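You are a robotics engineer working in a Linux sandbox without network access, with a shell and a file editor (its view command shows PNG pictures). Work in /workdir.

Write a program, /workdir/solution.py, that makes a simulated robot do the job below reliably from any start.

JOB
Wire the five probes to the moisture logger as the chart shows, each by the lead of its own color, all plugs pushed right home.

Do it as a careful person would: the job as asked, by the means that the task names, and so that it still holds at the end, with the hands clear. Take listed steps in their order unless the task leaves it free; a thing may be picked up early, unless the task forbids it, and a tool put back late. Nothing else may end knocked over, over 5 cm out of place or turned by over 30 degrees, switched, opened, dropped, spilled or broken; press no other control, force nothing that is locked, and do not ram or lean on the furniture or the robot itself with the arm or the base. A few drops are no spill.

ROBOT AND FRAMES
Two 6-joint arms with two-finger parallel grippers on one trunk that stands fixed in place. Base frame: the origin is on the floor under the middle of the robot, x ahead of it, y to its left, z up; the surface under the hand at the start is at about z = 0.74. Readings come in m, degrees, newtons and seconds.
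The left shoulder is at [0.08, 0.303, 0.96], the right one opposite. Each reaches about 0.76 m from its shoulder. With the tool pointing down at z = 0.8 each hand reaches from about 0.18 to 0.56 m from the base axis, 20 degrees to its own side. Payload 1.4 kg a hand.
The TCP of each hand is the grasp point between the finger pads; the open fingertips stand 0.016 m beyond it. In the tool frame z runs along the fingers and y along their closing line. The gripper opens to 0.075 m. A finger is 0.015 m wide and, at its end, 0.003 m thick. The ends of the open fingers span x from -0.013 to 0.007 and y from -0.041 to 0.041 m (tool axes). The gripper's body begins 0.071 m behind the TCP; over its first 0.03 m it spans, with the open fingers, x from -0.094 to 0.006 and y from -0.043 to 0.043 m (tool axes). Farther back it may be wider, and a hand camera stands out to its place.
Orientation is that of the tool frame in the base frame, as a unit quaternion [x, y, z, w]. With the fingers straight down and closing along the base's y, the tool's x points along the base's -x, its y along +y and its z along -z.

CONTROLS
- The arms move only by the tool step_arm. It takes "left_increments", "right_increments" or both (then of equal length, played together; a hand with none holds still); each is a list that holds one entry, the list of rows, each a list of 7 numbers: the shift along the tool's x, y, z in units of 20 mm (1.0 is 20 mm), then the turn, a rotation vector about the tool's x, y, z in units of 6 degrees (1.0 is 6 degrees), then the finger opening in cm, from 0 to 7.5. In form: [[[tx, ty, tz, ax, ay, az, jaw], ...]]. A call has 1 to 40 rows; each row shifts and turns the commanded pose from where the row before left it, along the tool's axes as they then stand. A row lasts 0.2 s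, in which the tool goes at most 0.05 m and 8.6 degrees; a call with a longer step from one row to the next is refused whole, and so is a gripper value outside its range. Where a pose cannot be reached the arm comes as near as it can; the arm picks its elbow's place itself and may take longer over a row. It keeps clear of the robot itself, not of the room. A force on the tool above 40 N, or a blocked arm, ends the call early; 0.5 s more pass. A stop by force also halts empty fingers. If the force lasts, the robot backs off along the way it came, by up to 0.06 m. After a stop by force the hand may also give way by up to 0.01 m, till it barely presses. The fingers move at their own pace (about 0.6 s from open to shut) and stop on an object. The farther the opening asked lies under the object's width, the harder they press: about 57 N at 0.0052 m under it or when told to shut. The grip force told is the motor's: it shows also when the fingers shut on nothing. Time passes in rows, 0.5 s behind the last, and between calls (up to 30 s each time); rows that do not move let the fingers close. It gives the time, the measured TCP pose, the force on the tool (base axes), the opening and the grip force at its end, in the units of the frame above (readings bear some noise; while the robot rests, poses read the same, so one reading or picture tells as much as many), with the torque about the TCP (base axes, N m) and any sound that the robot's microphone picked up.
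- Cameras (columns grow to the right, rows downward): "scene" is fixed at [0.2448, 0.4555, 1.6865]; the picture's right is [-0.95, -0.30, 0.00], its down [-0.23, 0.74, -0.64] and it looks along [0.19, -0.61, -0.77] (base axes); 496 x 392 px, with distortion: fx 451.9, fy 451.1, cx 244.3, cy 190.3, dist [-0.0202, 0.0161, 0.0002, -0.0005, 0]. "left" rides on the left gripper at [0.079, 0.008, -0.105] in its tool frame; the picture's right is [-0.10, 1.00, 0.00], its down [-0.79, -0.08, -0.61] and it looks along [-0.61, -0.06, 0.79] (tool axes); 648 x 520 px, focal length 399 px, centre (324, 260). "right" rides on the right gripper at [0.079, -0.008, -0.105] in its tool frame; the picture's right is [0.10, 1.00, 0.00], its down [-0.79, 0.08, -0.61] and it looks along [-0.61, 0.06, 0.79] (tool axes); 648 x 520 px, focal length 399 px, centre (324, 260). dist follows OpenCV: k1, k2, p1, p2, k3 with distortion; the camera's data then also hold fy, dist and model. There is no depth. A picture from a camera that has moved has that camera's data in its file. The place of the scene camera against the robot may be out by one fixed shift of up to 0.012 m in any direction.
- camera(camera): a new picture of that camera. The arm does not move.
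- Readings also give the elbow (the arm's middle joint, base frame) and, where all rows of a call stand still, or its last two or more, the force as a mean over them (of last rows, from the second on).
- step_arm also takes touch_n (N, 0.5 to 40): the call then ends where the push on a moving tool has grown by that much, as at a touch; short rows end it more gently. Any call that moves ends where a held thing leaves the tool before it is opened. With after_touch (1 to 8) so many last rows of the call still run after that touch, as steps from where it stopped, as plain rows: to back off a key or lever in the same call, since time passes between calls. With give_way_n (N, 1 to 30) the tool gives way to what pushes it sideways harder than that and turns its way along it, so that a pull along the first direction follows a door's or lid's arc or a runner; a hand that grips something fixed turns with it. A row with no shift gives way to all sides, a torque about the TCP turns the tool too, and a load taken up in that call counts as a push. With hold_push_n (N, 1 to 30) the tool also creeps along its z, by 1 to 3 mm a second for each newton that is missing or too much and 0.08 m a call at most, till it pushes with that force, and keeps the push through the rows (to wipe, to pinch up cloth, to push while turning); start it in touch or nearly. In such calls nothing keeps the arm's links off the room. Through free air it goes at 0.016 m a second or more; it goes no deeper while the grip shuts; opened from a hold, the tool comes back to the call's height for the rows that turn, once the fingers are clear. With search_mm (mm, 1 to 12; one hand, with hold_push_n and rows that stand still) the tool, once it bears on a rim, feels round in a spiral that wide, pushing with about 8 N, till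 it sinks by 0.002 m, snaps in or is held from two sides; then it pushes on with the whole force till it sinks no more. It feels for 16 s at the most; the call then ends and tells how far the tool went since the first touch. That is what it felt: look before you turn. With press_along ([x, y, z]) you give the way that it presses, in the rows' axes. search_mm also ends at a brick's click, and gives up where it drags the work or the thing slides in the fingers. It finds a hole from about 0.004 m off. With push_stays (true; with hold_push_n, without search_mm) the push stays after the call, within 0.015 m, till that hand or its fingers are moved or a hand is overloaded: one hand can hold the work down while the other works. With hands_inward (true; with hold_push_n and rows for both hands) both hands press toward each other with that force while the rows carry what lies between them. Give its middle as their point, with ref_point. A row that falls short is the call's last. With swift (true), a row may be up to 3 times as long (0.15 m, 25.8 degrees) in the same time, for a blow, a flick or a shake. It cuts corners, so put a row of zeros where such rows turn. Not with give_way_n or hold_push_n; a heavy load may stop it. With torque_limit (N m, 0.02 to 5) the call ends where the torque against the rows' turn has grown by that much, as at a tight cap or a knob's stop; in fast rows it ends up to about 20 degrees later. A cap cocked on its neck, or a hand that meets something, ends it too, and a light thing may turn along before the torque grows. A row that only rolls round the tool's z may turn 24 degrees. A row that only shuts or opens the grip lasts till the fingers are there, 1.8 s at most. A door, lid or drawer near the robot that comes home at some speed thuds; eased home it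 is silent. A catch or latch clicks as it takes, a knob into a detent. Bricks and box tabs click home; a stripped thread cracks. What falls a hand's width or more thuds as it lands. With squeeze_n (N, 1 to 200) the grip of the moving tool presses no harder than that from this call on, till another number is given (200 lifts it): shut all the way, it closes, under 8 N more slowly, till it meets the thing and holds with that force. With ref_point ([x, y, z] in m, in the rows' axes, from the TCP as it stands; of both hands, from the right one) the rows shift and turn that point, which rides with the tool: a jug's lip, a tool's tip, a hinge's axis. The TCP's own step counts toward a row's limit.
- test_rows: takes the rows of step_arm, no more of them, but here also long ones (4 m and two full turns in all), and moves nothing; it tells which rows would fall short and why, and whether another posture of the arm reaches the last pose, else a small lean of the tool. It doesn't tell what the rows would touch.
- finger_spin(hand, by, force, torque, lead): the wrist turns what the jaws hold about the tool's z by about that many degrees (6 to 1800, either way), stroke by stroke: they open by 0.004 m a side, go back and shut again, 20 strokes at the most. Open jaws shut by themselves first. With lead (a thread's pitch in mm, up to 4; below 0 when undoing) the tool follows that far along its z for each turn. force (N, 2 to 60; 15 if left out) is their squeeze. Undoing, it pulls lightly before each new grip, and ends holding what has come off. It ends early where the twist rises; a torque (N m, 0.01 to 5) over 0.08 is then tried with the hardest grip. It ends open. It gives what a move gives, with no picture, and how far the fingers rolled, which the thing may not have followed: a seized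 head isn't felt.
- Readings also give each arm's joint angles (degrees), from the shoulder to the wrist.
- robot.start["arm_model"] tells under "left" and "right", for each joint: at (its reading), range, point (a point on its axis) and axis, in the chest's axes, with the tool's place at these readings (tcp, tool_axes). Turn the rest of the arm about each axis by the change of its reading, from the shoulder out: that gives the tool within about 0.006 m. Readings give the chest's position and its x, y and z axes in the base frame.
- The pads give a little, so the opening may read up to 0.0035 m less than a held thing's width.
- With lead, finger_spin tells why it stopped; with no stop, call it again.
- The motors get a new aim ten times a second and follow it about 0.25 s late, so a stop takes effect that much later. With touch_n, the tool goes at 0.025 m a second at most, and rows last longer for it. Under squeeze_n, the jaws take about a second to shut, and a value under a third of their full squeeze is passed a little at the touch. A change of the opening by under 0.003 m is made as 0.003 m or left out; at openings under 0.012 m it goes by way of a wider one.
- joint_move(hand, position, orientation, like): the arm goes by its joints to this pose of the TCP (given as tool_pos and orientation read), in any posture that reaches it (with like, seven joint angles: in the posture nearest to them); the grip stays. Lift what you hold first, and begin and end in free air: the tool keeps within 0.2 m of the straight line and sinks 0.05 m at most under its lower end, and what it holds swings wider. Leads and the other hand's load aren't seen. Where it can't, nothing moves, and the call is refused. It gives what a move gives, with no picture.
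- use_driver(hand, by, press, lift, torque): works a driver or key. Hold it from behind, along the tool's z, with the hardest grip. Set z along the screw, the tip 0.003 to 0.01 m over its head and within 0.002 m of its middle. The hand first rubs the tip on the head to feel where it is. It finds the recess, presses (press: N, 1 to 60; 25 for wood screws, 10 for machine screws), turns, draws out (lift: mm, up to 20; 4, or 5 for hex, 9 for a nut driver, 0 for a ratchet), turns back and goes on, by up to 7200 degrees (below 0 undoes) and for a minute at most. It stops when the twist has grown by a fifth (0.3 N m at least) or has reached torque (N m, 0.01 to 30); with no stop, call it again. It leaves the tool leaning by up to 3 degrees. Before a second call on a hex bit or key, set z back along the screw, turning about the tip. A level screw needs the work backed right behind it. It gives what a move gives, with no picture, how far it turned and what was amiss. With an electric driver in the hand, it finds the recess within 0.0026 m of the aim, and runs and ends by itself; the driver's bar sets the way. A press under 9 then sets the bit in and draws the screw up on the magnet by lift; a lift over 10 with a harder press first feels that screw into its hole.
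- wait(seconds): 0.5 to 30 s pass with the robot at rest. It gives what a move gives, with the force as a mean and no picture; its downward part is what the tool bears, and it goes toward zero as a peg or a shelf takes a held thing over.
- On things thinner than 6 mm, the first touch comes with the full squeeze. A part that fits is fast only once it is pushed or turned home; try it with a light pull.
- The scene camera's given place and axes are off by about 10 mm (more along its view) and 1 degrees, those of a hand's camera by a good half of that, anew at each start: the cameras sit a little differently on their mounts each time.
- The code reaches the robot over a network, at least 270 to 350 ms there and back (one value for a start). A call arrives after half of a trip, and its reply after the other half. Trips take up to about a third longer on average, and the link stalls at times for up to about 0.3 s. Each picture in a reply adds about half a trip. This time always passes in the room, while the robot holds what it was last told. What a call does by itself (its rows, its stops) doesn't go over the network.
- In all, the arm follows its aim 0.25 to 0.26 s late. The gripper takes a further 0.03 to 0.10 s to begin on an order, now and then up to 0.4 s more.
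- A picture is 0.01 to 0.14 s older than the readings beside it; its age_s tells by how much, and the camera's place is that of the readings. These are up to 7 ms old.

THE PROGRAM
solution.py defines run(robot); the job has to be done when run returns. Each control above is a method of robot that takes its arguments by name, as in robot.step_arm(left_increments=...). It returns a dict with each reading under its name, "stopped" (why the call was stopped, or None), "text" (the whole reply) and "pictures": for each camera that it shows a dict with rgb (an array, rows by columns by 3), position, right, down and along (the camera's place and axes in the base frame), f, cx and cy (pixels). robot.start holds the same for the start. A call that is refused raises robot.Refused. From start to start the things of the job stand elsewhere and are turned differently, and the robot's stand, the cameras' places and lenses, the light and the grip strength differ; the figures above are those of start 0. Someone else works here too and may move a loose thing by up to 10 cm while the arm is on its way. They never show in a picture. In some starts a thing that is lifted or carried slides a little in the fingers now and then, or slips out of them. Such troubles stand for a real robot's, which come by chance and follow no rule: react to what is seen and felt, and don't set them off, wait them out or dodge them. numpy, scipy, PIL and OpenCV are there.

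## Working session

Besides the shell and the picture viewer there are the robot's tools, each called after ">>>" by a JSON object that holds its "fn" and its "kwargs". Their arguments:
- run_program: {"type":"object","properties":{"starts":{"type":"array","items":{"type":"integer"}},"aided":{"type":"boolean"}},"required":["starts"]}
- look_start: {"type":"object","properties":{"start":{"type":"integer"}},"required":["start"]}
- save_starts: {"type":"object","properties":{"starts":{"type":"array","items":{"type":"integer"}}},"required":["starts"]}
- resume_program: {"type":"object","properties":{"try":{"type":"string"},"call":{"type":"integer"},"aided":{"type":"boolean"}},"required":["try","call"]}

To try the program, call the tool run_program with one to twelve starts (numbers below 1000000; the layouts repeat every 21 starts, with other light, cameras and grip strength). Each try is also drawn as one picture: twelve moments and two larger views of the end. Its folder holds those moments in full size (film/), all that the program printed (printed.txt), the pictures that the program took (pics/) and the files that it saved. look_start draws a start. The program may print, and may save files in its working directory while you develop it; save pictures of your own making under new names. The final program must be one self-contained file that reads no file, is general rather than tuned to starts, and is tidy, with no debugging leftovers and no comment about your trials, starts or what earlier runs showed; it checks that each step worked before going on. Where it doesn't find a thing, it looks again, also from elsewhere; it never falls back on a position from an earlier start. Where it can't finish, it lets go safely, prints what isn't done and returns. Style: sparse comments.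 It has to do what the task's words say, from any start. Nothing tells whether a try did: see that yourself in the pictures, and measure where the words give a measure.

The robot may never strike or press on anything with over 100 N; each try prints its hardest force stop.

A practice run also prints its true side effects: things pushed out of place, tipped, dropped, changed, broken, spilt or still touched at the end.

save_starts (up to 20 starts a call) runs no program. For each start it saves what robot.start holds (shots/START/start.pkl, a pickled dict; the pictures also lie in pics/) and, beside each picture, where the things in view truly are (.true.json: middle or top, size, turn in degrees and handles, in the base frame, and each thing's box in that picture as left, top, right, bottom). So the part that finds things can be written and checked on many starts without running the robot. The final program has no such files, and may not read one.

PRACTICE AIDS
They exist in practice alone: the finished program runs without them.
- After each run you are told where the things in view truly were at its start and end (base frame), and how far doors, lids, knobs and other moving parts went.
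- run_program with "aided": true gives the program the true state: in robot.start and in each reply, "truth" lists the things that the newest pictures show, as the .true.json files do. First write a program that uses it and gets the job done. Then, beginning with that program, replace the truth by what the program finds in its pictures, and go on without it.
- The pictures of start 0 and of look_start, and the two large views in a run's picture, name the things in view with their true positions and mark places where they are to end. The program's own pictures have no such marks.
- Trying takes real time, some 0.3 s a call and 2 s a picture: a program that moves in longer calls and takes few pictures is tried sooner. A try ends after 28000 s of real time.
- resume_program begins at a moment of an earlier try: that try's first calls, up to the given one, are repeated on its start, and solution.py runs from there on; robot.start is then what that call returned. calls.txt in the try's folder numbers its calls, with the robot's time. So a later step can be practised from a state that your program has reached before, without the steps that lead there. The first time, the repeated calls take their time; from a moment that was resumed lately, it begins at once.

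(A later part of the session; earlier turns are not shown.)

```bash
cd /workdir; cat src/core.py src/dbg.py src/view.py src/arm.py
```

```text
import collections
import functools
import itertools

import cv2
import numpy as np
from scipy.optimize import least_squares
from scipy.sparse.csgraph import dijkstra, minimum_spanning_tree
from scipy.spatial import KDTree
from scipy.spatial.transform import Rotation as Rot

UP = np.array([0.0, 0.0, 1.0])
JOINTS = [0, 1, 3, 4, 5, 6]
LAG_RISING = np.radians([0.24, 1.07, 0.72, 0.64, 0.66, 0.53])
LAG_FALLING = np.radians([-0.28, -1.06, -1.1, -0.68, -0.66, -0.58])
BACKLASH = np.radians([0.2, 0, 0, 0, 0, 0])
STIFFNESS = np.array([80.0, 80, 80, 10, 10, 10])
# A finger in sections along the tool's z: z, x of its sloping flank, thickness.
FINGER = [(0.016, -0.004, 0.003), (0.0, -0.016, 0.006), (-0.03, -0.042, 0.016), (-0.054, -0.094, 0.028)]
FINGERTIPS = np.array([[0.0024, -0.0411, 0.016], [0.0024, 0.0411, 0.016]])

TABLE, PORT_Z, PROBE_TOP, SOCKET_Z = 0.74, 0.7853, 0.79, 0.81
PORT_PITCH, PORT_RADIUS, PORT_SETBACK, SOCKET_RADIUS = 0.0454, 0.0095, 0.004, 0.014
PLUG_RADIUS, PLUG_HALF, PIN_RADIUS, PIN_LENGTH = 0.0065, 0.0142, 0.002, 0.014
MAP_CORNER, MAP_SIZE, MAP_CELL = np.array([0.1, -1.1]), (230, 550), 0.004
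CORD_RADIUS, CORD_LENGTH, LEAD_LENGTH, LANE_STEP = 0.002, 0.426, 0.53, 0.025
PINCH, LEVER, STEEPEST = np.array([-0.001, 0.0, 0.0095]), 0.033, 66
HOVER, TRAVEL_Z, HOIST_Z, BODY_FRONT = 0.06, 0.89, 1.39, 0.155
COLOURS = ("blue", "green", "yellow", "white", "red")
CORES = ("blue", "yellow", "red")
ENDS = ("port", "probe")

Lay = collections.namedtuple("Lay", "cost poses roll line", defaults=[None] * 3)
Grasp = collections.namedtuple("Grasp", "cost arm centre axis part tilt opening angles which", defaults=[None] * 8)
# The parts by which a lead is taken; the neck is the raised cord just behind a plug.
Part = collections.namedtuple("Part", "radius height setback squeeze openings")
PLUG = Part(PLUG_RADIUS, PLUG_RADIUS, 0, 200, (0.0098, 0.0142))
NECK = Part(0.003, 0.006, 0.026, 12, (0.0008, 0.0142))
CORD = Part(CORD_RADIUS, CORD_RADIUS, 0, 8, (0.0008, 0.0052))


def unit(v):
    v = np.asarray(v, float)
    return v / max(np.linalg.norm(v), 1e-12)


def norm(v):
    return float(np.linalg.norm(v))


def turn(v):
    return cv2.Rodrigues(np.asarray(v, float))[0]


def turn_of(R):
    return Rot.from_matrix(R).as_rotvec()


def heading(deg):
    return np.array([np.cos(np.radians(deg)), np.sin(np.radians(deg)), 0.0])


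def frame(z, x):
    """Axes with the given z and with x as near to the given one as can be."""
    z = unit(z)
    x = unit(x - np.dot(x, z) * z)
    return np.column_stack([x, np.cross(z, x), z])


def wrap(angle):
    return (angle + np.pi) % (2 * np.pi) - np.pi


def flat(v):
    return np.asarray(v, float) * [1, 1, 0]


def at_height(p, z):
    return flat(p) + UP * z


def lengths(v):
    return np.linalg.norm(v, axis=-1)


def other(end):
    return ENDS[end == ENDS[0]]


def shortfall(value, wanted):
    return np.maximum(wanted - value, 0)


def distances(points, others):
    return KDTree(np.vstack([*others, [9, 9, 9]])).query(points)[0]


def circle(radius, count=36):
    angle = np.linspace(0, 2 * np.pi, count, endpoint=False)
    return radius * np.column_stack([np.cos(angle), np.sin(angle), 0 * angle])


def turns(axis, angles):
    return Rot.from_rotvec(np.multiply.outer(np.atleast_1d(angles), axis)).as_matrix()


class Kinematics:
    """A base yaw, three parallel pitch joints, a wrist yaw and a roll."""

    def __init__(self, start, side):
        model = start["arm_model"][side]
        chest = np.array(start["chest position"])
        self.at = np.radians(model["at"])[JOINTS]
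        self.range = np.radians(model["range"])[JOINTS]
        self.point = np.array(model["point"])[JOINTS] + chest
        self.axis = np.array([unit(model["axis"][k]) for k in JOINTS])
        self.tcp = np.array(model["tcp"]) + chest
        self.axes = Rot.from_matrix(np.array(model["tool_axes"]).T).as_matrix()
        wrist = self.point[5] + self.axis[5] * np.dot(self.point[4] - self.point[5], self.axis[5])
        self.wrist = self.axes.T @ (wrist - self.tcp)
        outward = np.cross(self.axis[1], UP)
        self.bearing = np.arctan2(outward[1], outward[0])
        chain = np.vstack([self.point[1:4], wrist]) - self.point[0]
        chain = chain @ outward - 1j * chain[:, 2]
        self.shoulder, self.links = chain[0], np.diff(chain)
        self.range[2] = self.at[2] - np.angle(self.links[1] / self.links[0]) + 0.35, self.range[2, 1] - 0.17
        self.range[4] += 0.2, -0.2
        self.pitch = np.arctan2(-self.axes[2, 2], self.axes[:, 2] @ outward)
        self.yaw = np.arcsin(self.axes[:, 2] @ self.axis[1])
        self.yaw_sign = np.sign(np.cross(self.axis[4], self.axes[:, 2]) @ self.axis[1])

    def forward(self, q):
        """The tool's position and axes, and a point on each joint's axis."""
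        R, t = np.eye(3), np.zeros(3)
        points = np.empty((6, 3))
        for i, d in enumerate(q - self.at):
            points[i] = R @ self.point[i] + t
            R = R @ turn(self.axis[i] * d)
            t = points[i] - R @ self.point[i]
        return R @ self.tcp + t, R @ self.axes, points

    def inverse(self, p, R):
        """Joint angles for one pose or many; the elbow is straight where the arm is too short."""
        single = np.ndim(R) == 2 and np.ndim(p) == 1
        R = np.reshape(R, (-1, 3, 3))
        w = p + R @ self.wrist - self.point[0]
        R = np.broadcast_to(R, (len(w), 3, 3))
        z = R[:, :, 2]
        bearing = np.arctan2(w[:, 1], w[:, 0])
        c, s = np.cos(bearing), np.sin(bearing)
        pitch = wrap(np.arctan2(-z[:, 2], z[:, 0] * c + z[:, 1] * s) - self.pitch)
        upper, fore, last = self.links
        span = np.hypot(w[:, 0], w[:, 1]) - 1j * w[:, 2] - self.shoulder - last * np.exp(1j * pitch)
        cosine = (abs(span) ** 2 - abs(upper) ** 2 - abs(fore) ** 2) / (2 * abs(upper * fore))
        elbow = np.arccos(np.clip(cosine, -1, 1)) - np.angle(fore / upper)
        lift = np.angle(span / (upper + fore * np.exp(1j * elbow)))
        yaw = (np.arcsin(np.clip(z[:, 1] * c - z[:, 0] * s, -1, 1)) - self.yaw) * self.yaw_sign
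        swivel = wrap(bearing - self.bearing)
        rest = (turns(UP, swivel) @ turns(self.axis[1], pitch) @ turns(self.axis[4], yaw)).transpose(0, 2, 1)
        roll = Rot.from_matrix(rest @ R @ self.axes.T).as_rotvec() @ self.axis[5]
        q = np.column_stack([swivel * self.axis[0, 2], lift, elbow, pitch - lift - elbow, yaw, roll])
        q = wrap(q + self.at)
        return q[0] if single else q

    def margin(self, q):
        """Degrees to the nearest joint stop; a straight elbow and a sideways wrist count as stops."""
        return np.degrees(np.minimum(q - self.range[:, 0], self.range[:, 1] - q)).min(axis=-1)


import os, pickle, time
np.set_printoptions(precision=1,suppress=True,linewidth=250)
_LOG=open('log.txt','w') if not globals().get('OFFLINE') else None
_N=[0,0]
PARAM={}#PARAM
RESUME=PARAM.get('resume')
VIEWS=[]
TRUTH={}
def log(*a):
    print(*a,file=_LOG,flush=True)
class Spy:
    def __init__(s,robot): s.r=robot; s.start=robot.start; s.Refused=robot.Refused
    def __getattr__(s,name):
        def f(**k):
            _N[0]+=1
            if _N[0]>PARAM.get('limit',1500): raise SystemError('limit')
            r=getattr(s.r,name)(**k)
            if name=='step_arm': _N[1]=_N[0]
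            if name=='step_arm' and PARAM.get('scene',9999)<=_N[0]:
                c=s.r.camera(camera='scene'); cv2.imwrite(f'sc{_N[0]}.png',c['pictures']['scene']['rgb'][...,2::-1]); log('  scene',_N[0],[(t['name'],t['centre']) for t in c.get('truth',[]) if PARAM['only'][0] in t['name']])
            if name=='camera' and k['camera']!='scene':
                s.last=r; TRUTH['now']=r.get('truth',[]); TRUTH['pic']=r['pictures'][k['camera']]
            return r
        return f
def trace(x,reply=None):
    if reply is None:
        x.n=_N[0]; x.truth=TRUTH.get('now'); x.picture=TRUTH.get('pic')
        VIEWS.append(dict(n=x.n,side=x.arm.side,opening=x.opening,errors=x.arm.errors.copy(),truth=x.truth,q=x.q,held=x.held,picture={k:v for k,v in x.picture.items() if k!='rgb'}))
        log(f'#{_N[0]} pic',x.arm.side,'p',x.p*1000)
    else:
        extra=[l for l in reply['text'].split('\n') if not any(w in l[:24] for w in ('t:','_tool_pos','_orientation','_ft_','_opening','_finger','_joint','_elbow','chest','_mean','joints allow','stops so')) or l.startswith('stopped')]
        log(f'#{_N[0]}',x.side,'t',reply['t'],'p',1000*x.pose()[0],'lag',np.degrees(x.kin.inverse(*x.aim)-x.q),'F',np.array(reply[x.side+'_ft_force']),'open',round(x.opening*1000,1),reply[x.side+'_finger_force'],'elbow',reply[x.side+'_joint angles'][3],round(np.degrees(x.q[2]),1),extra or '')
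def dump(job):
    pickle.dump(dict(views=VIEWS,start={k:v for k,v in job.robot.start.items()},errors={a.side:a.errors for a in job.arms},mounts={a.side:a.mount for a in job.arms},bench={k:v for k,v in job.bench.__dict__.items()}),open('state.pkl','wb'))
def true_plugs(view,colour):
    out=[]
    for t in view.truth or []:
        if t['name']==colour+' probe plug': out.append(t)
    return out
def true_held(view,colour):
    T=true_plugs(view,colour)
    if not T: return ''
    t=min(T,key=lambda t:norm(np.array(t['centre'])-view.p))
    return f"true {t['centre']} tilt {t['tilt']} yaw {t['yaw']}"
def checkpoint(job):
    log('CHECKPOINT',_N[1])
    pickle.dump(dict(start=dict(job.robot.start),n=_N[1],busy=job.busy and job.busy.side,bench=job.bench.__dict__,arms=[{k:v for k,v in a.__dict__.items() if k not in ('robot','kin')} for a in job.arms]),open(f'ck{_N[1]}.pkl','wb'))
def restore(robot):
    S=pickle.load(open(RESUME,'rb')); spy=Spy(robot); spy.start=S['start']; job=Job(spy); _N[0]=_N[1]=S['n']
    job.bench.__dict__.update(S['bench'])
    fix_bench(job.bench)
    if PARAM.get('only'): job.order=lambda:[c for c in PARAM['only'] if job.open_ends(c)]; job.verify=lambda:None
    for a,d in zip(job.arms,S['arms']):
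        a.__dict__.update(d)
        if a.side==S['busy']: job.busy=a
    return job
def true_alpha(view,colour):
    T=true_plugs(view,colour)
    if not T: return ''
    t=min(T,key=lambda t:norm(np.array(t['centre'])-view.p))
    A=np.arange(-30,130,0.5); ax=np.column_stack([np.sin(np.radians(A)),0*A,np.cos(np.radians(A))])
    tilt=np.degrees(np.arccos(-(ax@view.R.T)[:,2])); tilt=np.minimum(tilt,180-tilt); e=abs(tilt-t['tilt'])
    k=[i for i in range(1,len(A)-1) if e[i]<=e[i-1] and e[i]<e[i+1] and e[i]<3]
    return 'TRUE '+'/'.join('%.0f'%A[i] for i in k)
def true_all(view,colour,job):
    T=view.truth or []
    lg=[t for t in T if 'logger' in t['name']]
    if lg and view.arm is job.nearest(job.bench.ports()[2]): TRUTH['off']=flat(job.bench.boxes()[0][0]-lg[0]['centre'])
    return 'TRUE '+' '.join(str((np.array(t['centre'])+TRUTH.get('off',0))*1000)+str(t['tilt']) for t in true_plugs(view,colour))
def fix_bench(b):
    if b.rim is None and b.ground is not None:
        points = np.dstack(np.meshgrid(*(np.arange(n) * MAP_CELL + c for n, c in zip(MAP_SIZE, MAP_CORNER)), [TABLE], indexing="ij"))
        front = points[(b.ground > 0).argmax(axis=0), np.arange(MAP_SIZE[1])]
        x, y, _ = front[abs(front[:, 1] - b.logger[1]) < 0.4].T
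        b.rim = least_squares(lambda line: np.polyval(line, y) - x, [0, np.median(x)], loss="cauchy", f_scale=0.004).x - [0, 0.005]
        b.home = b.boxes()[0][0]


class View:
    """A picture of a hand camera, placed by that arm's calibration."""

    def __init__(self, picture, arm):
        self.arm, self.q, self.opening, self.held = arm, arm.q + arm.slack, arm.opening, arm.held
        self.rgb = np.ascontiguousarray(picture["rgb"][..., :3])
        self.focal, self.centre = float(picture["f"]), np.array([picture["cx"], picture["cy"]], float)
        self.size = np.array(self.rgb.shape[1::-1])
        self.tone = np.log(cv2.GaussianBlur(self.rgb.astype(np.float32), (0, 0), 0.7) + 8)
        self.warm, self.cool = self.tone[..., 0] - self.tone[..., 1], self.tone[..., 2] - self.tone[..., 1]
        self.bright = self.tone.max(axis=2)
        self.table = (self.warm < -0.17) & (self.cool > -0.3) & (self.cool < 0.12)
        self.level = np.median(self.bright[self.table]) if self.table.any() else 4.5
        self.place()

    def place(self):
        self.p, self.R = self.arm.pose(self.q)
        self.origin, self.axes = self.arm.eye(self.p, self.R)
        hidden = np.zeros(self.rgb.shape[:2], np.uint8)
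        parts = [[(x, y, z) for x in (0.007, -0.094) for y in (-0.09, 0.09) for z in (-0.054, -0.1)]]
        for sign in (-1, 1):
            cuts = [[(x, sign * (self.opening / 2 + y), z) for x in (0.007, flank) for y in (0, thick + 0.002)]
                    for z, flank, thick in FINGER]
            parts += [a + b for a, b in zip(cuts, cuts[1:])]
        if self.held is not None:
            tip, axis = self.held[:2]
            ring = circle(1.0, 12) @ frame(axis, np.array([0.0, 1, 0])).T
            for radius, ends in ((PIN_RADIUS, (0, PIN_LENGTH)), (PLUG_RADIUS, (PIN_LENGTH, 0.06))):
                parts.append(np.vstack([tip - end * axis + radius * ring for end in ends]))
        for part in parts:
            cv2.fillConvexPoly(hidden, cv2.convexHull(np.int32(self.project(self.p + np.array(part) @ self.R.T))), 1)
        self.free = cv2.dilate(hidden, np.ones((5, 5), np.uint8)) == 0

    def project(self, points):
        c = (points - self.origin) @ self.axes
        return c[..., :2] / np.maximum(c[..., 2:], 1e-3) * self.focal + self.centre

    def rays(self, uv):
        return (np.asarray(uv, float) - self.centre) / self.focal @ self.axes[:, :2].T + self.axes[:, 2]

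    def on_plane(self, uv, z):
        d = self.rays(uv)
        return self.origin + d * (z - self.origin[2]) / np.minimum(d[..., 2:], -1e-3)

    def inside(self, uv, margin=0):
        return np.all((uv >= margin) & (uv < self.size - 1 - margin), axis=-1)

    def shows(self, points):
        uv = self.project(points)
        return self.inside(uv, 2) & (sample(self.free, uv) > 0.5)

    def shade(self, colour):
        """An image that is above zero where the picture has that colour."""
        warm, cool = self.warm, self.cool
        if colour == "white":
            terms = [0.2 - abs(warm), 0.2 - abs(cool + 0.04), self.bright - self.level - 0.2]
        else:
            terms = {"blue": [cool - 0.25], "green": [-cool - 0.3, -warm - 0.25], "red": [warm - 0.45, cool + 0.45],
                     "yellow": [-cool - 0.42, warm + 0.2, 0.27 - warm],
                     "wood": [warm - 0.15, -cool - 0.15]}[colour]
        return np.min(terms, axis=0)

    def tint(self, colour):
        """An image that goes evenly from 0 on the table to about 1 on a lead of that colour."""
        if colour == "white":
            return 0.8 * (self.bright - self.level) + 1.2 * (self.warm + 0.37)
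        if colour == "red":
            return (self.warm + 0.37) / 1.4
        return (self.cool + 0.06) / {"blue": 0.65, "green": -0.55, "yellow": -0.8}[colour]

    def from_above(self, z, cell=0.001):
        """Points of a level grid under the camera, and where each lies in the picture."""
        half = 1.25 * max(self.origin[2] - z, 0.02)
        steps = np.arange(-half, half, cell)
        points = np.dstack(np.meshgrid(steps, steps, [0.0], indexing="ij")) + at_height(self.origin, z)
        return points, self.project(points)


def camera_axes(picture):
    return Rot.from_matrix(np.column_stack([picture[k] for k in ("right", "down", "along")])).as_matrix()


def sample(image, uv):
    places = np.clip(uv, -9, 9999).astype(np.float32).reshape(-1, 2)
    grid = np.resize(places, (max(-(-len(places) // 1000), 1), 1000, 2))
    out = cv2.remap(np.float32(image), grid, None, cv2.INTER_LINEAR, borderMode=cv2.BORDER_REPLICATE)
    return out.reshape((-1,) + image.shape[2:])[:len(places)].reshape(np.shape(uv)[:-1] + image.shape[2:])


def peaks(score, least, size):
    score = np.float32(score)
    return np.nonzero((score > least) & (score == cv2.dilate(score, np.ones((size, size), np.uint8))))


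def hoop(*radii):
    n = max(radii)
    kernel = np.zeros((2 * n + 1, 2 * n + 1), np.uint8)
    for radius in radii:
        kernel[tuple(np.rint(circle(radius, 24)[:, :2].T + n).astype(int))] = 1
    return kernel


def fit_outline(view, image, outline, x, spread, reaches=(6, 3, 2), least=0.1):
    """Move a model until its outline lies on edges of the image.

    outline(x) gives points of the outline and points just outside them, where the image is lower;
    spread is how far each of the model's numbers may be off. Returns x and which points lie on an edge.
    """
    x = first = np.array(x, float)
    for reach in reaches:
        uv, outer = (view.project(points) for points in outline(x))
        normal = (outer - uv) / np.maximum(lengths(outer - uv), 1e-9)[:, None]
        steps = np.arange(-reach - 1, reach + 1.01, 0.5)
        profile = sample(image, uv[:, None] + steps[:, None] * normal[:, None])
        drop = profile[:, :-4] - profile[:, 4:]
        weight = np.maximum(drop - 0.7 * drop.max(axis=1, keepdims=True), 0) ** 2 + 1e-12
        weight *= np.abs(np.arange(drop.shape[1]) - drop.argmax(axis=1)[:, None]) <= 3
        shift = weight @ steps[2:-2] / weight.sum(axis=1)
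        seen = (drop.max(axis=1) > least) & view.inside(uv, 3)
        edge = np.sum(uv * normal, axis=1) + shift

        def misses(y):
            return np.sum(view.project(outline(y)[0]) * normal, axis=1) - edge

        x = least_squares(lambda y: np.r_[misses(y)[seen], (y - first) / spread], x, x_scale=spread,
                          loss="cauchy", f_scale=max(0.6, reach / 4), max_nfev=12).x
    return x, seen & (np.abs(misses(x)) < 1.0)


class Arm:
    """One arm. Its poses are true ones: the readings as corrected by the calibration."""

    def __init__(self, robot, side):
        self.robot, self.side = robot, side
        self.sign = 1 if side == "left" else -1
        self.kin = Kinematics(robot.start, side)
        self.base = flat(self.kin.point[0])
        self.errors, self.slack, self.snapped = np.zeros(15), np.zeros(6), False
        self.read(robot.start)
        self.aim = self.told
        self.jaw, self.mount, self.held, self.tether = 7.5, None, None, None

    def read(self, reply):
        side = self.side
        self.told = np.array(reply[side + "_tool_pos"]), Rot.from_quat(reply[side + "_orientation"]).as_matrix()
        self.q = self.kin.inverse(*self.told)
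        self.flipped = np.radians(reply[side + "_joint angles"][3]) < self.kin.range[2, 0] - 0.35
        self.opening = reply[side + "_opening"]
        self.snapped = self.snapped or "snap" in reply["text"]

    def pose(self, q=None):
        p, R, _ = self.kin.forward((self.q + self.slack if q is None else q) + self.errors[:6])
        return p + self.errors[12:], R

    def eye(self, p, R):
        return p + R @ (self.mount[0] + self.errors[6:9]), R @ turn(self.errors[9:12]) @ self.mount[1]

    def joints(self, p, R):
        return self.kin.inverse(p - self.errors[12:], R) - self.errors[:6]

    def margin(self, p, R):
        return self.kin.margin(self.joints(p, R))

    def upright(self, p, toward, lean=0.0):
        """Fingers down, the camera to one side, then leant so that the fingers point away from the base."""
        return turn(np.cross(unit(flat(p) - self.base), UP) * np.radians(lean)) @ frame(-UP, toward)

    def look(self):
        picture = self.robot.camera(camera=self.side)["pictures"][self.side]
        if self.mount is None:
            p, R = self.told
            self.mount = R.T @ (picture["position"] - p), R.T @ camera_axes(picture)
        view = View(picture, self)
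        trace(view)
        return view

    def play(self, track, rest=2, **options):
        """Command a row of joint angles, as finely as the rows ask. False if the arm was stopped."""
        poses, last = [], self.kin.inverse(*self.aim)
        for q in track:
            probe = [self.kin.forward(last + (q - last) * u)[:2] for u in np.linspace(0, 1, 9)]
            need = max(max(norm(b[0] - a[0]) / 0.036, np.degrees(norm(turn_of(a[1].T @ b[1]))) / 7)
                       for a, b in zip(probe, probe[1:]))
            count = max(int(np.ceil(8 * need)), 1)
            poses += [self.kin.forward(last + (q - last) * k / count)[:2] for k in range(1, count + 1)]
            last = q
        poses += (poses[-1:] or [self.aim]) * rest
        for k in range(0, len(poses), 40):
            rows = []
            for p, R in poses[k:k + 40]:
                shift, spin = self.aim[1].T @ (p - self.aim[0]), np.degrees(turn_of(self.aim[1].T @ R))
                rows.append([float(v) for v in (*shift / 0.02, *spin / 6, self.jaw)])
                self.aim = p, R
            reply = self.robot.step_arm(**{self.side + "_increments": [rows]}, **options)
            self.read(reply)
            trace(self, reply)
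            lag = self.kin.inverse(*self.aim) - self.q
            self.slack = np.where(abs(lag) > np.radians(0.15), -BACKLASH * np.sign(lag), self.slack)
            if reply["stopped"] or "out of reach" in reply["text"] or self.flipped:
                self.settle()
                return False
        return True

    def settle(self):
        """Make the commanded pose known again, with the elbow up, after a call that ended early."""
        q = np.clip(self.q, *self.kin.range.T)
        p, R = self.aim = self.kin.forward(q)[:2]
        try:
            self.read(self.robot.joint_move(hand=self.side, position=p.tolist(), like=np.insert(np.degrees(q), 2, 0).tolist(),
                                            orientation=Rot.from_matrix(R).as_quat().tolist()))
        except self.robot.Refused as refusal:
            log('! refused', refusal)
            self.aim = self.told

    def leading(self, track):
        """The aims that bring the joints, which lag by their friction, along a track."""
        aims, q, aim = [], self.q + self.slack, self.kin.inverse(*self.aim)
        for target in track:
            moves = np.abs(target - q) > np.radians(0.08)
            aim = np.where(moves, target + np.where(target > q, LAG_RISING + BACKLASH, LAG_FALLING - BACKLASH), aim)
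            q = np.where(moves, target, q)
            aims.append(aim)
        return aims

    def line(self, start, end, step):
        (p0, R0), (p1, R1) = start, end
        spin = turn_of(R0.T @ R1)
        count = int(np.ceil(max(norm(p1 - p0) / step, np.degrees(norm(spin)) / 6, 1)))
        return [(p0 + (p1 - p0) * k / count, R0 @ turn(spin * k / count)) for k in range(1, count + 1)]

    def follow(self, poses, rest=2):
        track = [self.joints(*pose) for pose in poses]
        return self.play(self.leading([q for q in track if self.kin.margin(q) > -3]), rest)

    def move(self, p, R=None, step=0.025, rest=2):
        now = self.pose()
        return self.follow(self.line(now, (p, now[1] if R is None else R), step), rest)

    def travel(self, p, R, jaw=None):
        """Go up, set the fingers, go across above all that stands on the table, and down.

        The way lies higher where a held lead would hang slack.
        """
        def raised(p, R):
            rise = max(TRAVEL_Z - hand_at(p, R, self.opening)[:, 2].min(), 0)
            lifts = [rise]
            if self.tether is not None:
                taut = self.tether[2] + np.sqrt(max(0.3 ** 2 - norm(flat(p - self.tether)) ** 2, 0))
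                lifts = np.linspace(max(min(taut, 1.06) - p[2], rise), rise, 4)
            inward = unit(self.base - flat(p))
            places = np.array([p + lift * UP + k * rise * inward for k in np.arange(0, 1.01, 0.1) for lift in lifts])
            return places[np.minimum(self.margin(places, R), 2).argmax()], R

        now = self.pose()
        first, last = raised(*now), raised(p, R)
        track = np.linspace(self.joints(*first), self.joints(*last), 40)
        if self.kin.margin(track[-1]) < -3:
            return False
        count = np.degrees(np.abs(track[-1] - track[0]) * [1.5, 1.5, 1.5, 1, 1, 1]).max() / 6
        across = [raised(*self.pose(q)) for q in np.linspace(track[0], track[-1], int(count) + 2)[1:]]
        up = self.line(now, first, 0.03)
        if jaw not in (None, self.jaw):
            if len(up) > 1 and not self.follow(up, 0):
                return False
            self.jaw, up = jaw, []
        return self.follow(up + across + self.line(last, (p, R), 0.025))

    def inch(self, step, rows=1):
        """Turn joints by small angles against their friction; the others get an aim that leaves them where they are."""
        lag = np.where(step > 0, LAG_RISING, LAG_FALLING)
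        lead = (self.kin.inverse(*self.aim) - self.q) / lag
        lead = lag * np.where(lead > 0.4, np.minimum(lead, 2), 0.9)
        aim = np.where(abs(step) > 0.001, step + lead + BACKLASH * np.sign(step) + self.slack, (LAG_RISING + LAG_FALLING) / 2)
        return self.play([self.q + aim - step * rest for rest in np.linspace(0, 1, rows)[::-1]])

    def tip(self, pose=None):
        """The tip of the held plug, or else of the fingers."""
        p, R = pose or self.pose()
        return p + R @ (FINGERTIPS.mean(axis=0) if self.held is None else self.held[0])

    def jacobian(self):
        p, R, points = self.kin.forward(self.q)
        axes = np.array([turn_of(self.kin.forward(self.q + 1e-3 * step)[1] @ R.T) for step in np.eye(6)]) / 1e-3
        return np.cross(axes, self.tip((p, R)) - points).T

    def rise(self, height):
        """Move the tip up or down by the shoulder alone, along an arc that friction cannot bend."""
        z = self.tip()[2]
        self.inch(np.eye(6)[1] * height / self.jacobian()[2, 1])
        return self.tip()[2] - z

    def touch_down(self, z, known):
        """Lower the held tip onto a surface at about that height, or at just that height if it is known."""
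        self.rise(z - 0.003 - self.tip()[2])
        for _ in range(6):
            if (known and self.tip()[2] < z + 0.0006) or self.rise(-0.004) > -0.002:
                break

    def steer(self, target):
        """Move the held tip by the wrist alone onto the shoulder's arc through the target."""
        for _ in range(4):
            step, jacobian = np.zeros(6), self.jacobian()
            step[3:5] = np.linalg.solve(jacobian[:, [1, 3, 4]], target - self.tip())[1:]
            log('  steer', np.degrees(step[3:5] * 10))
            if norm(jacobian @ step) < 0.0004:
                break
            self.inch(np.clip(step, -0.04, 0.04), 4)

    def press(self, force, rows=1, q=None):
        """Aim the joints so far beyond where they stand that the held tip bears with this force."""
        spring = force @ self.jacobian() / STIFFNESS
        q = self.q if q is None else q
        aim = q + spring + np.clip(2 * spring + 10 * (q - self.q), LAG_FALLING, LAG_RISING)
        return self.play(np.linspace(self.kin.inverse(*self.aim), aim, rows + 1)[1:], 1)

    def grip(self, jaw, rest=1, **options):
        self.jaw = jaw
        return self.play([], rest, **options)

    def holds(self, part=NECK):
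        return part.openings[0] < self.opening < part.openings[1]
```

```bash
cd /workdir; cat src/see.py
```

```text
def find_fingertips(views):
    """The pixels of the open fingertips: what is never table in any of the pictures is finger."""
    warm = np.min([cv2.GaussianBlur(view.warm, (0, 0), 0.8) for view in views], axis=0)
    tips = []
    for left, root in ((150, 130), (370, 470)):
        part = warm[150:300, left:left + 130]
        mask = np.uint8(part > (np.median(part[:15]) + np.median(warm[310:340, root:root + 30])) / 2)
        count, labels, stats, _ = cv2.connectedComponentsWithStats(
            cv2.morphologyEx(mask, cv2.MORPH_OPEN, np.ones((3, 3))))
        if count < 2:
            return None
        v, u = np.nonzero(labels == 1 + stats[1:, 4].argmax())
        tips.append([left + u[v < v.min() + 5].mean(), 150 + v.min()])
    tips = np.array(tips)
    return tips if tips[:, 1].min() > 152 and 180 < norm(tips[0] - tips[1]) < 285 else None


def find_rings(view):
    """The pixels of the middles of the free ports: grey discs on black."""
    points, uv = view.from_above(PORT_Z)
    grey = view.tone.mean(axis=2)
    plan = sample(grey, uv)
    score = cv2.erode(plan * view.shows(points), hoop(6)) - cv2.dilate(plan, hoop(13))
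    found = []
    for centre in points[peaks(cv2.GaussianBlur(score, (0, 0), 1), 0.2, 15)]:
        def outline(x):
            stretch = np.array([[1 + x[2], x[4], 0], [x[4], 1 + x[3], 0], [0, 0, 1]])
            return [centre + flat(x[:3]) + circle(PORT_RADIUS * k) @ stretch for k in (1, 1.01)]

        x, good = fit_outline(view, grey, outline, np.zeros(5), np.array([0.005, 0.005, 0.2, 0.2, 0.1]), (4, 2))
        if good.mean() > 0.75:
            found.append(view.project(centre + flat(x[:3])))
    return np.reshape(found, (-1, 2))


def find_sockets(view, least=0.28):
    """The colour and the pixel of each free socket: an evenly coloured disc with a dark hole."""
    points, uv = view.from_above(SOCKET_Z)
    plan = sample(view.bright, uv)
    low, high = cv2.erode(plan, hoop(6, 10)), cv2.dilate(plan, hoop(6, 10))
    depth = np.maximum(low - cv2.GaussianBlur(plan, (0, 0), 0.8), 0) * (high - low < 0.3) * view.shows(points)
    found = []
    for i, j in zip(*peaks(depth, least, 15)):
        rim = view.project(points[i, j] + circle(0.008, 12))
        colours = [c for c in COLOURS if np.mean(sample(view.shade(c), rim) > 0) > 0.8]
        near = np.s_[max(i - 3, 0):i + 4, max(j - 3, 0):j + 4]
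        if colours:
            found.append((colours[0], np.average(uv[near].reshape(-1, 2), axis=0, weights=depth[near].ravel())))
    return found


def row_of_ports(points):
    """Which of the points are five in a row at the ports' pitch, from the robot's left to its right."""
    for first, last in itertools.permutations(points, 2):
        if first[1] > last[1] and abs(norm(last - first) / (4 * PORT_PITCH) - 1) < 0.15:
            gaps = lengths(np.linspace(first, last, 5)[:, None] - points)
            if gaps.min(axis=1).max() < 0.006:
                return gaps.argmin(axis=1)
    return None


def marks_on(view, centre, axis, along, across=(0,)):
    """Pixels of a grid, given in mm along and across rods, as these face the camera."""
    side = np.cross(axis, centre - view.origin)
    side /= lengths(side)[..., None]
    grid = np.array(list(itertools.product(along, across))) / 1000
    return view.project(centre[..., None, :] + grid[:, :1] * axis[..., None, :] + grid[:, 1:] * side[..., None, :])


def plug_likeness(view, colour, centre, axis):
    """How well the body of a plug at each of these poses fills a patch of its colour: up to 2."""
    tint = view.tint(colour)
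    core = marks_on(view, centre, axis, (-10, -5, 0, 5, 10))
    full = np.maximum(sample(tint, core).mean(axis=-1, keepdims=True), 0.6)

    def share(along, across):
        return np.clip(3 * sample(tint, marks_on(view, centre, axis, along, across)) / full - 1, 0, 1).mean(axis=-1)

    body = share((-12, -6, 0, 6, 12), (-4.5, 0, 4.5)) * np.minimum(
        1.6 * np.mean(sample(view.shade(colour), core) > 0, axis=-1), 1)
    return body + 0.5 * (1 - share((-10, 0, 10), (-9, 9))) + 0.5 * (1 - share((-19, 19), (-5, 5)))


def cylinder_outline(view, centre, axis, radius, half, ends=(-1, 1)):
    sight = centre - view.origin
    across = unit(np.cross(axis, sight))
    bulge = np.cross(axis, across) * np.sign(sight @ axis)
    edge = [(centre + s * half * axis + k * radius * across, k * across)
            for s in np.linspace(-0.85, 0.85, 8) for k in (-1, 1)]
    edge += [(centre + k * half * axis + radius * (np.cos(a) * across + k * np.sin(a) * bulge), k * axis)
             for a in np.radians(np.linspace(40, 140, 8)) for k in ends]
    points, outward = np.array(edge).transpose(1, 0, 2)
    return points, points + 1e-4 * outward


def find_plugs(view, colour, bench, z=TABLE + PLUG_RADIUS):
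    """The middle, the heading of the pin and the score of each plug that lies level at that height."""
    tint = view.tint(colour)
    width = cv2.distanceTransform(np.uint8((view.shade(colour) > -0.05) & (tint > 0.45)), cv2.DIST_L2, 5)
    v, u = peaks(width * view.free, 2, 3)
    points = view.on_plane(np.column_stack([u, v]), z)
    depth = (points - view.origin) @ view.axes[:, 2]
    radius = width[v, u] * depth / view.focal
    inland = colour != "white" or bench.mapped(bench.ground, points) > 0.006
    points = points[(radius > 0.0036) & (radius < 0.016) & (depth < 0.5) & inland & bench.in_sight(view, points)][:1500]
    axes = circle(1.0, 36)
    centres = points[:, None, None] + np.array([-0.005, 0, 0.005])[:, None, None] * axes
    centres, axes = centres.reshape(-1, 3), np.broadcast_to(axes, centres.shape).reshape(-1, 3)
    score = plug_likeness(view, colour, centres, axes)
    centres, axes, score = centres[score > 1.5], axes[score > 1.5], score[score > 1.5]
    relief, body, pin = (sample(view.bright, marks_on(view, centres, axes, along))
                         for along in ((-22, -20, -18), (-5, 0, 5), (20, 22, 24)))
    score += 0.5 * np.clip((np.minimum(body.mean(axis=1), pin.mean(axis=1)) - relief.min(axis=1)) / 0.8, 0, 1)
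    if colour == "white":
        score -= np.maximum(0.4 - sample(view.table, marks_on(view, centres, axes, (-15, 0, 15), (-13, 13))).mean(axis=1), 0)
    found = []
    while len(score) and score.max() > 2.2 and len(found) < 4:
        centre, axis = centres[score.argmax()], axes[score.argmax()]

        def plug(x):
            return centre + flat(x[:3]) + x[3] * (view.origin - centre) / (view.origin - centre)[2], turn(UP * x[2]) @ axis

        x, good = fit_outline(view, np.clip(tint, 0.1, 0.9),
                              lambda x: cylinder_outline(view, *plug(x), PLUG_RADIUS, PLUG_HALF),
                              np.zeros(4), np.array([0.003, 0.003, 0.15, 0.006]), (5, 3, 2))
        if good.mean() > 0.36 and view.shows(centre + np.outer([-0.022, 0, 0.022], axis)).all():
            found.append((centre + flat(x[:3]), plug(x)[1], score.max(), good.mean()))
        offset = centres - centre
        score[(abs(offset @ axis) < 0.028) & (abs(offset @ np.cross(UP, axis)) < 0.01)] = 0
    return found


def merge_plugs(views, colour, bench):
    """The plugs that these pictures agree on, the surest first."""
    seen = [(centre, axis, (score - 2.1) * (0.3 + edges) * (unit(view.origin - centre)[2] / norm(view.origin - centre)) ** 2)
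            for view in views for centre, axis, score, edges in find_plugs(view, colour, bench)]
    centres, axes, weights = (np.array(part) for part in zip(*seen)) if seen else np.zeros((3, 0))
    plugs = []
    while weights.any() and len(plugs) < 2:
        close = lengths(centres[:, None] - centres) < 0.012
        group = close[(close @ weights).argmax()]
        best = (weights * group).argmax()
        plugs.append((centres[best], axes[best] * np.sign((weights * group) @ axes @ axes[best])))
        weights[group | (lengths(centres - centres[best]) > LEAD_LENGTH)] = 0
    return plugs


def cord_mask(view, colour):
    """The pixels of thin lines of that colour."""
    shade = view.shade(colour)
    image, least = (view.bright, 0.3) if colour == "white" else (shade, 0.1)
    thin = cv2.morphologyEx(image, cv2.MORPH_TOPHAT, cv2.getStructuringElement(cv2.MORPH_ELLIPSE, (15, 15))) > least
    return cv2.morphologyEx(np.uint8(thin & (shade > 0.02) & view.free), cv2.MORPH_OPEN, np.ones((2, 2)))


def find_cord(views, colour, bench, top=0.93, least=1.0):
    """Points of a cord in space: on each ray through it, the place that the other pictures agree on."""
    masks = [cord_mask(view, colour) for view in views]
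    gaps = [cv2.distanceTransform(1 - mask, cv2.DIST_L2, 5) for mask in masks]
    cloud = [np.zeros((0, 3))]
    for view, mask in zip(views, masks):
        uv = np.argwhere(mask)[np.argsort(-cv2.GaussianBlur(np.float32(mask), (0, 0), 2)[mask > 0]), ::-1]
        uv = uv[np.unique(uv // 5, axis=0, return_index=True)[1]]
        points = view.on_plane(uv[:, None], np.arange(TABLE - 0.004, top, 0.003)[:, None])
        others = [(second, gap) for second, gap in zip(views, gaps) if second is not view]
        fits = [second.shows(points) * np.maximum(
            1 - sample(gap, second.project(points)) * lengths(points - second.origin) / second.focal / 0.004, -1)
            for second, gap in others]
        score = sum((np.maximum(fit, 0) for fit in fits), 0 * points[..., 0])
        likely = score > 0.8 * least
        for (second, _), fit in zip(others, fits):
            score[likely] += np.minimum(fit[likely], 0) * bench.in_sight(second, points[likely])
        score[likely] *= bench.in_sight(view, points[likely])
        score[:, 1:-1] = (score[:, :-2] + 2 * score[:, 1:-1] + score[:, 2:]) / 4
        best = points[np.arange(len(uv)), score.argmax(axis=1)]
        cloud.append(best[(score.max(axis=1) > least) & (lengths(best - view.origin) < 0.6)])
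    return np.vstack(cloud)


def trace_cord(cloud, anchor):
    """The points of a cloud that make up one cord, its direction at each, and the way along it to each.

    The way counts from the anchor, or without one from an end.
    """
    nodes, axes, tree = [], [], KDTree(cloud)
    for point in cloud[np.unique(np.rint(cloud / 0.006), axis=0, return_index=True)[1]]:
        near = cloud[tree.query_ball_point(point, 0.014)]
        spread, directions = np.linalg.eigh(np.cov(near.T)) if len(near) > 9 else (np.zeros(3), None)
        if spread[2] > max(3 * spread[1], 0.005 ** 2):
            axes.append(directions[:, 2])
            nodes.append(near.mean(axis=0) + axes[-1] * (axes[-1] @ (point - near.mean(axis=0))))
    if len(nodes) < 5:
        return np.zeros((0, 3)), np.zeros((0, 3)), np.zeros(0)
    count, nodes = len(nodes), np.array(nodes + [anchor] * (anchor is not None))
    gaps = lengths(nodes[:, None] - nodes)
    links = np.where(gaps < 0.014, gaps, minimum_spanning_tree(gaps * (gaps < (0.05 if anchor is None else 0.1))).toarray())
    ways = dijkstra(links, directed=False)
    ways[ways > CORD_LENGTH + 0.04] = -1
    way = ways[ways.max(axis=1).argmax() if anchor is None else -1, :count]
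    return nodes[:count][way >= 0], np.array(axes)[way >= 0], way[way >= 0]


def cord_shift(view, colour, points, across):
    """How far these points of a cord must move across to lie on it in the picture, or None if it is not there."""
    shifts = np.arange(-0.018, 0.0181, 0.0005)
    uv = view.project(points + np.multiply.outer(shifts, across)[:, None])
    score = sample(cv2.GaussianBlur(np.float32(cord_mask(view, colour)), (0, 0), 2), uv).mean(axis=1) - 12 * abs(shifts)
    return shifts[score.argmax()] if score.max() > 0.25 else None


def pinched_colour(view):
    """The colour of the cord that comes out of the shut fingers toward the camera, or None if that is not clear."""
    marks = list(itertools.product(np.linspace(0.009, 0.013, 5), np.linspace(-0.002, 0.002, 5), (0.008, 0.012, 0.016)))
    uv = view.project(view.p + np.array(marks) @ view.R.T)
    share, colour = max((np.mean(sample(view.shade(colour), uv) > 0), colour) for colour in COLOURS)
    log('  pinched', view.n, {c: np.mean(sample(view.shade(c), uv) > 0).round(2) for c in COLOURS})
    return colour if share > 0.4 else None


def crowding(view, centre, axis):
    """How much of the room for a finger beside a plug is taken up by cords."""
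    grid = np.array(list(itertools.product(np.linspace(-0.011, 0.007, 7), np.linspace(0.009, 0.017, 5), [0])))
    marks = at_height(centre, TABLE + CORD_RADIUS) + np.array([grid, grid * [1, -1, 1]]) @ frame(UP, axis).T
    beside = abs((marks - centre) @ unit(np.cross(axis, centre - view.origin))) > PLUG_RADIUS + 0.002
    cords = np.max([cord_mask(view, colour) for colour in COLOURS], axis=0)
    return np.mean(sample(cords, view.project(marks)) * beside, axis=1).max()


def read_chart(view):
    """The index of each colour's port. The rows run from port 1 down to port 5, each led by a disc of its colour."""
    coloured, discs = [colour for colour in COLOURS if colour != "white"], []
    for colour in coloured:
        width = cv2.distanceTransform(np.uint8((view.shade(colour) > 0) & view.free), cv2.DIST_L2, 5)
        v, u = peaks(cv2.GaussianBlur(width, (0, 0), 1.5), 5, 15)
        discs.append(sorted(zip(u, v, width[v, u]), key=lambda disc: -disc[2])[:5])
    best = -np.inf, None
    for choice in map(np.array, itertools.product(*discs)):
        rays, radius = view.rays(choice[:, :2]), choice[:, 2].mean()
        order = np.argsort(-rays[:, 2] / lengths(rays))
        for gap in range(5) if choice[:, 2].min() > 0.75 * radius else ():
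            rows = np.delete(np.arange(5), gap)
            step, first = np.polyfit(rows, choice[order, :2], 1)
            if lengths(first + np.outer(rows, step) - choice[order, :2]).max() < 0.3 * radius < norm(step) / 7 < radius / 2:
                white = sample(view.tone.min(axis=2), first + gap * step + circle(0.5 * radius, 12)[:, :2]).min()
                if white > best[0]:
                    best = white, {"white": gap, **{coloured[k]: int(row) for k, row in zip(order, rows)}}
    return best[1]


def held_likeness(view, colour, centre, axis):
    """How well the edges of the body, the strain relief and the pin lie on edges of the picture."""
    across = np.cross(axis, centre - view.origin)
    across /= lengths(across)[:, None]
    near = np.cross(axis, across)
    tail_first = np.sum(axis * (centre - view.origin), axis=1) > 0

    def drop(image, inner, outer, angles):
        marks = [(a, r * np.cos(t), r * np.sin(t)) for a, r in (inner, outer) for t in np.radians(angles)]
        values = sample(image, view.project(centre[:, None] + np.array(marks) / 1000 @ np.stack([axis, near, across], axis=1)))
        return values[:, :len(angles)] - values[:, len(angles):]

    def fit(edges):
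        return sum(weight * np.tanh(drop(*edge) / scale).mean(axis=1) for *edge, scale, weight in edges)

    tint, light = np.clip(view.tint(colour), 0, 1), np.log(np.exp(view.bright) - 5)
    arc, wide = np.arange(-50, 51, 20), np.arange(-90, 91, 30)
    from_behind = [(tint, (13.5, 6.5), (14.9, 6.5), arc, 0.4, 3), (light, (-13.8, 4.5), (-14.8, 3.6), arc, 0.7, 2),
                   (light, (-24.2, 2.3), (-22.8, 2.6), wide, 0.7, 1.5)]
    from_ahead = [(tint, (13.5, 6.5), (14.9, 6.5), 180 + arc, 0.4, 3), (tint, (-13.5, 6.5), (-14.9, 6.5), arc, 0.4, 2),
                  (light, (-24.2, 2.3), (-22.8, 2.6), wide, 0.7, 1.5)]
    sides = [(tint, (a, 6), (a, 7), (-90, 90), 0.4, 0.7) for a in (-8, 0, 6, 12)]
    sides += [(light, (a, r + 0.5), (a, r - 0.5), (-90, 90), 0.7, 0.5) for a, r in ((-19, 3.3), (-22.5, 2.8))]
    pin = np.hstack([drop(view.tone, *edge) for edge in (((28, 0), (29.4, 0), (0,)), ((27.2, 1), (28.3, 1.8), (-90, 90)),
                                                         ((25, 1.5), (25, 2.5), (-90, 90)))])
    return np.where(tail_first, fit(from_behind), fit(from_ahead) - 0.5) + fit(sides) + 1.5 * np.tanh(lengths(pin) / 0.4).mean(axis=1)


def find_held(view, colour, least=-10, most=120):
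    """The tip, the axis (in the tool's axes) and the score of a plug held between these angles to the fingers, or None."""
    def plugs(x):
        axis = np.column_stack([np.sin(x[:, 0]), 0 * x[:, 0], np.cos(x[:, 0])])
        return PINCH + x[:, 1:2] * axis + x[:, 2:] * [0, 1, 0], axis

    def best(*ranges):
        x = np.array(list(itertools.product(*ranges)))
        centre, axis = plugs(x)
        score = held_likeness(view, colour, view.p + centre @ view.R.T, axis @ view.R.T)
        return x[score > score.max() - 0.02].mean(axis=0), score.max()

    angles, shifts = np.radians(np.arange(least, most + 1)), np.arange(-0.009, 0.013, 0.0003)
    x, _ = best(angles[::3], shifts[::2], [-0.0006, 0.0006])
    x, _ = best(x[:1], x[1:2], np.linspace(-0.0015, 0.0015, 21))
    x, score = best(angles, shifts, x[2:])
    (centre,), (axis,) = plugs(x[None])
    log('  held', view.n, colour, 'alpha', np.degrees(x[0]).round(1), x[1:3] * 1000, 'score', np.round(score, 1), true_alpha(view, colour))
    return (centre + (PLUG_HALF + PIN_LENGTH) * axis, axis, score) if score > np.interp(x[0], [1.0, 1.3], [6.7, 4.5]) else None


def angle_of(plug):
    return np.degrees(np.arctan2(plug[1][0], plug[1][2]))


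def level_grid(centre, yaw, half, cell):
    a, b = np.meshgrid(*(np.arange(-round(h / cell), round(h / cell) + 1) * cell for h in half), indexing="ij")
    return centre + a[..., None] * heading(yaw) + b[..., None] * heading(yaw + 90)


def pattern(view, points, window=True):
    """The fine detail that a picture shows on a level grid, and how far each place of it counts."""
    plan = sample(view.tone, view.project(points))
    seen = cv2.GaussianBlur(np.float32(cv2.erode(np.uint8(view.shows(points)), np.ones((7, 7))) * window), (0, 0), 1.5)
    detail = cv2.GaussianBlur(plan, (0, 0), 1) - cv2.GaussianBlur(plan, (0, 0), 2.5)
    return detail * (seen / np.hypot(lengths(detail), 0.08))[..., None], seen


def hole_pattern(view, hole, half, radius=np.inf):
    """The pattern round a hole, without the coloured cords that hang over a port."""
    grid = level_grid(hole, 0, (half, half), 0.0003)
    window = lengths(grid - hole) < radius
    if hole[2] < PROBE_TOP:
        coloured = np.max([view.shade(colour) for colour in COLOURS if colour != "white"], axis=0) > 0.15
        window &= cv2.dilate(sample(coloured, view.project(grid)), np.ones((15, 15))) < 0.5
    return pattern(view, grid, window)


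def match(wide, patch):
    """How well a pattern fits in a wider one, and by how many cells it then lies off the middle."""
    def product(a, b):
        return cv2.matchTemplate(np.float32(a), np.float32(b), cv2.TM_CCORR)

    energy = np.sum(patch[0] ** 2, axis=2)
    shared = product(wide[1] ** 2, energy) + 0.1 * energy.sum()
    score = product(wide[0], patch[0]) / np.sqrt(shared * (abs(product(np.sum(wide[0] ** 2, axis=2), patch[1] ** 2)) + 0.1 * shared))
    i, j = np.add(np.unravel_index(score[1:-1, 1:-1].argmax(), np.subtract(score.shape, 2)), 1)
    fine = [np.clip((c - a) / max(4 * b - 2 * a - 2 * c, 1e-9), -1, 1) for a, b, c in (score[i - 1:i + 2, j], score[i, j - 1:j + 2])]
    return score[i, j], np.array([i, j]) + fine - np.array(score.shape) // 2


def find_hole(view, guess, reach):
    """The middle of the dark spot nearest to the guess, on the guess's level, or None."""
    points = level_grid(guess, 0, (reach + 0.004,) * 2, 0.0003)
    plan = cv2.GaussianBlur(sample(view.bright, view.project(points)), (0, 0), 1)
    seen = cv2.erode(np.uint8(view.shows(points)), hoop(9)) * (lengths(points - guess) < reach)
    depth = (cv2.erode(plan, hoop(9)) - cv2.dilate(plan, hoop(1, 3))) * seen
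    if depth.max() < 0.25:
        return None
    near = lengths(points - points[np.unravel_index(depth.argmax(), depth.shape)]) < 0.0028
    dark = np.maximum(np.median(plan[near]) / 2 + plan[near].min() / 2 + 0.1 - plan[near], 0)
    return np.average(points[near], axis=0, weights=dark)
```

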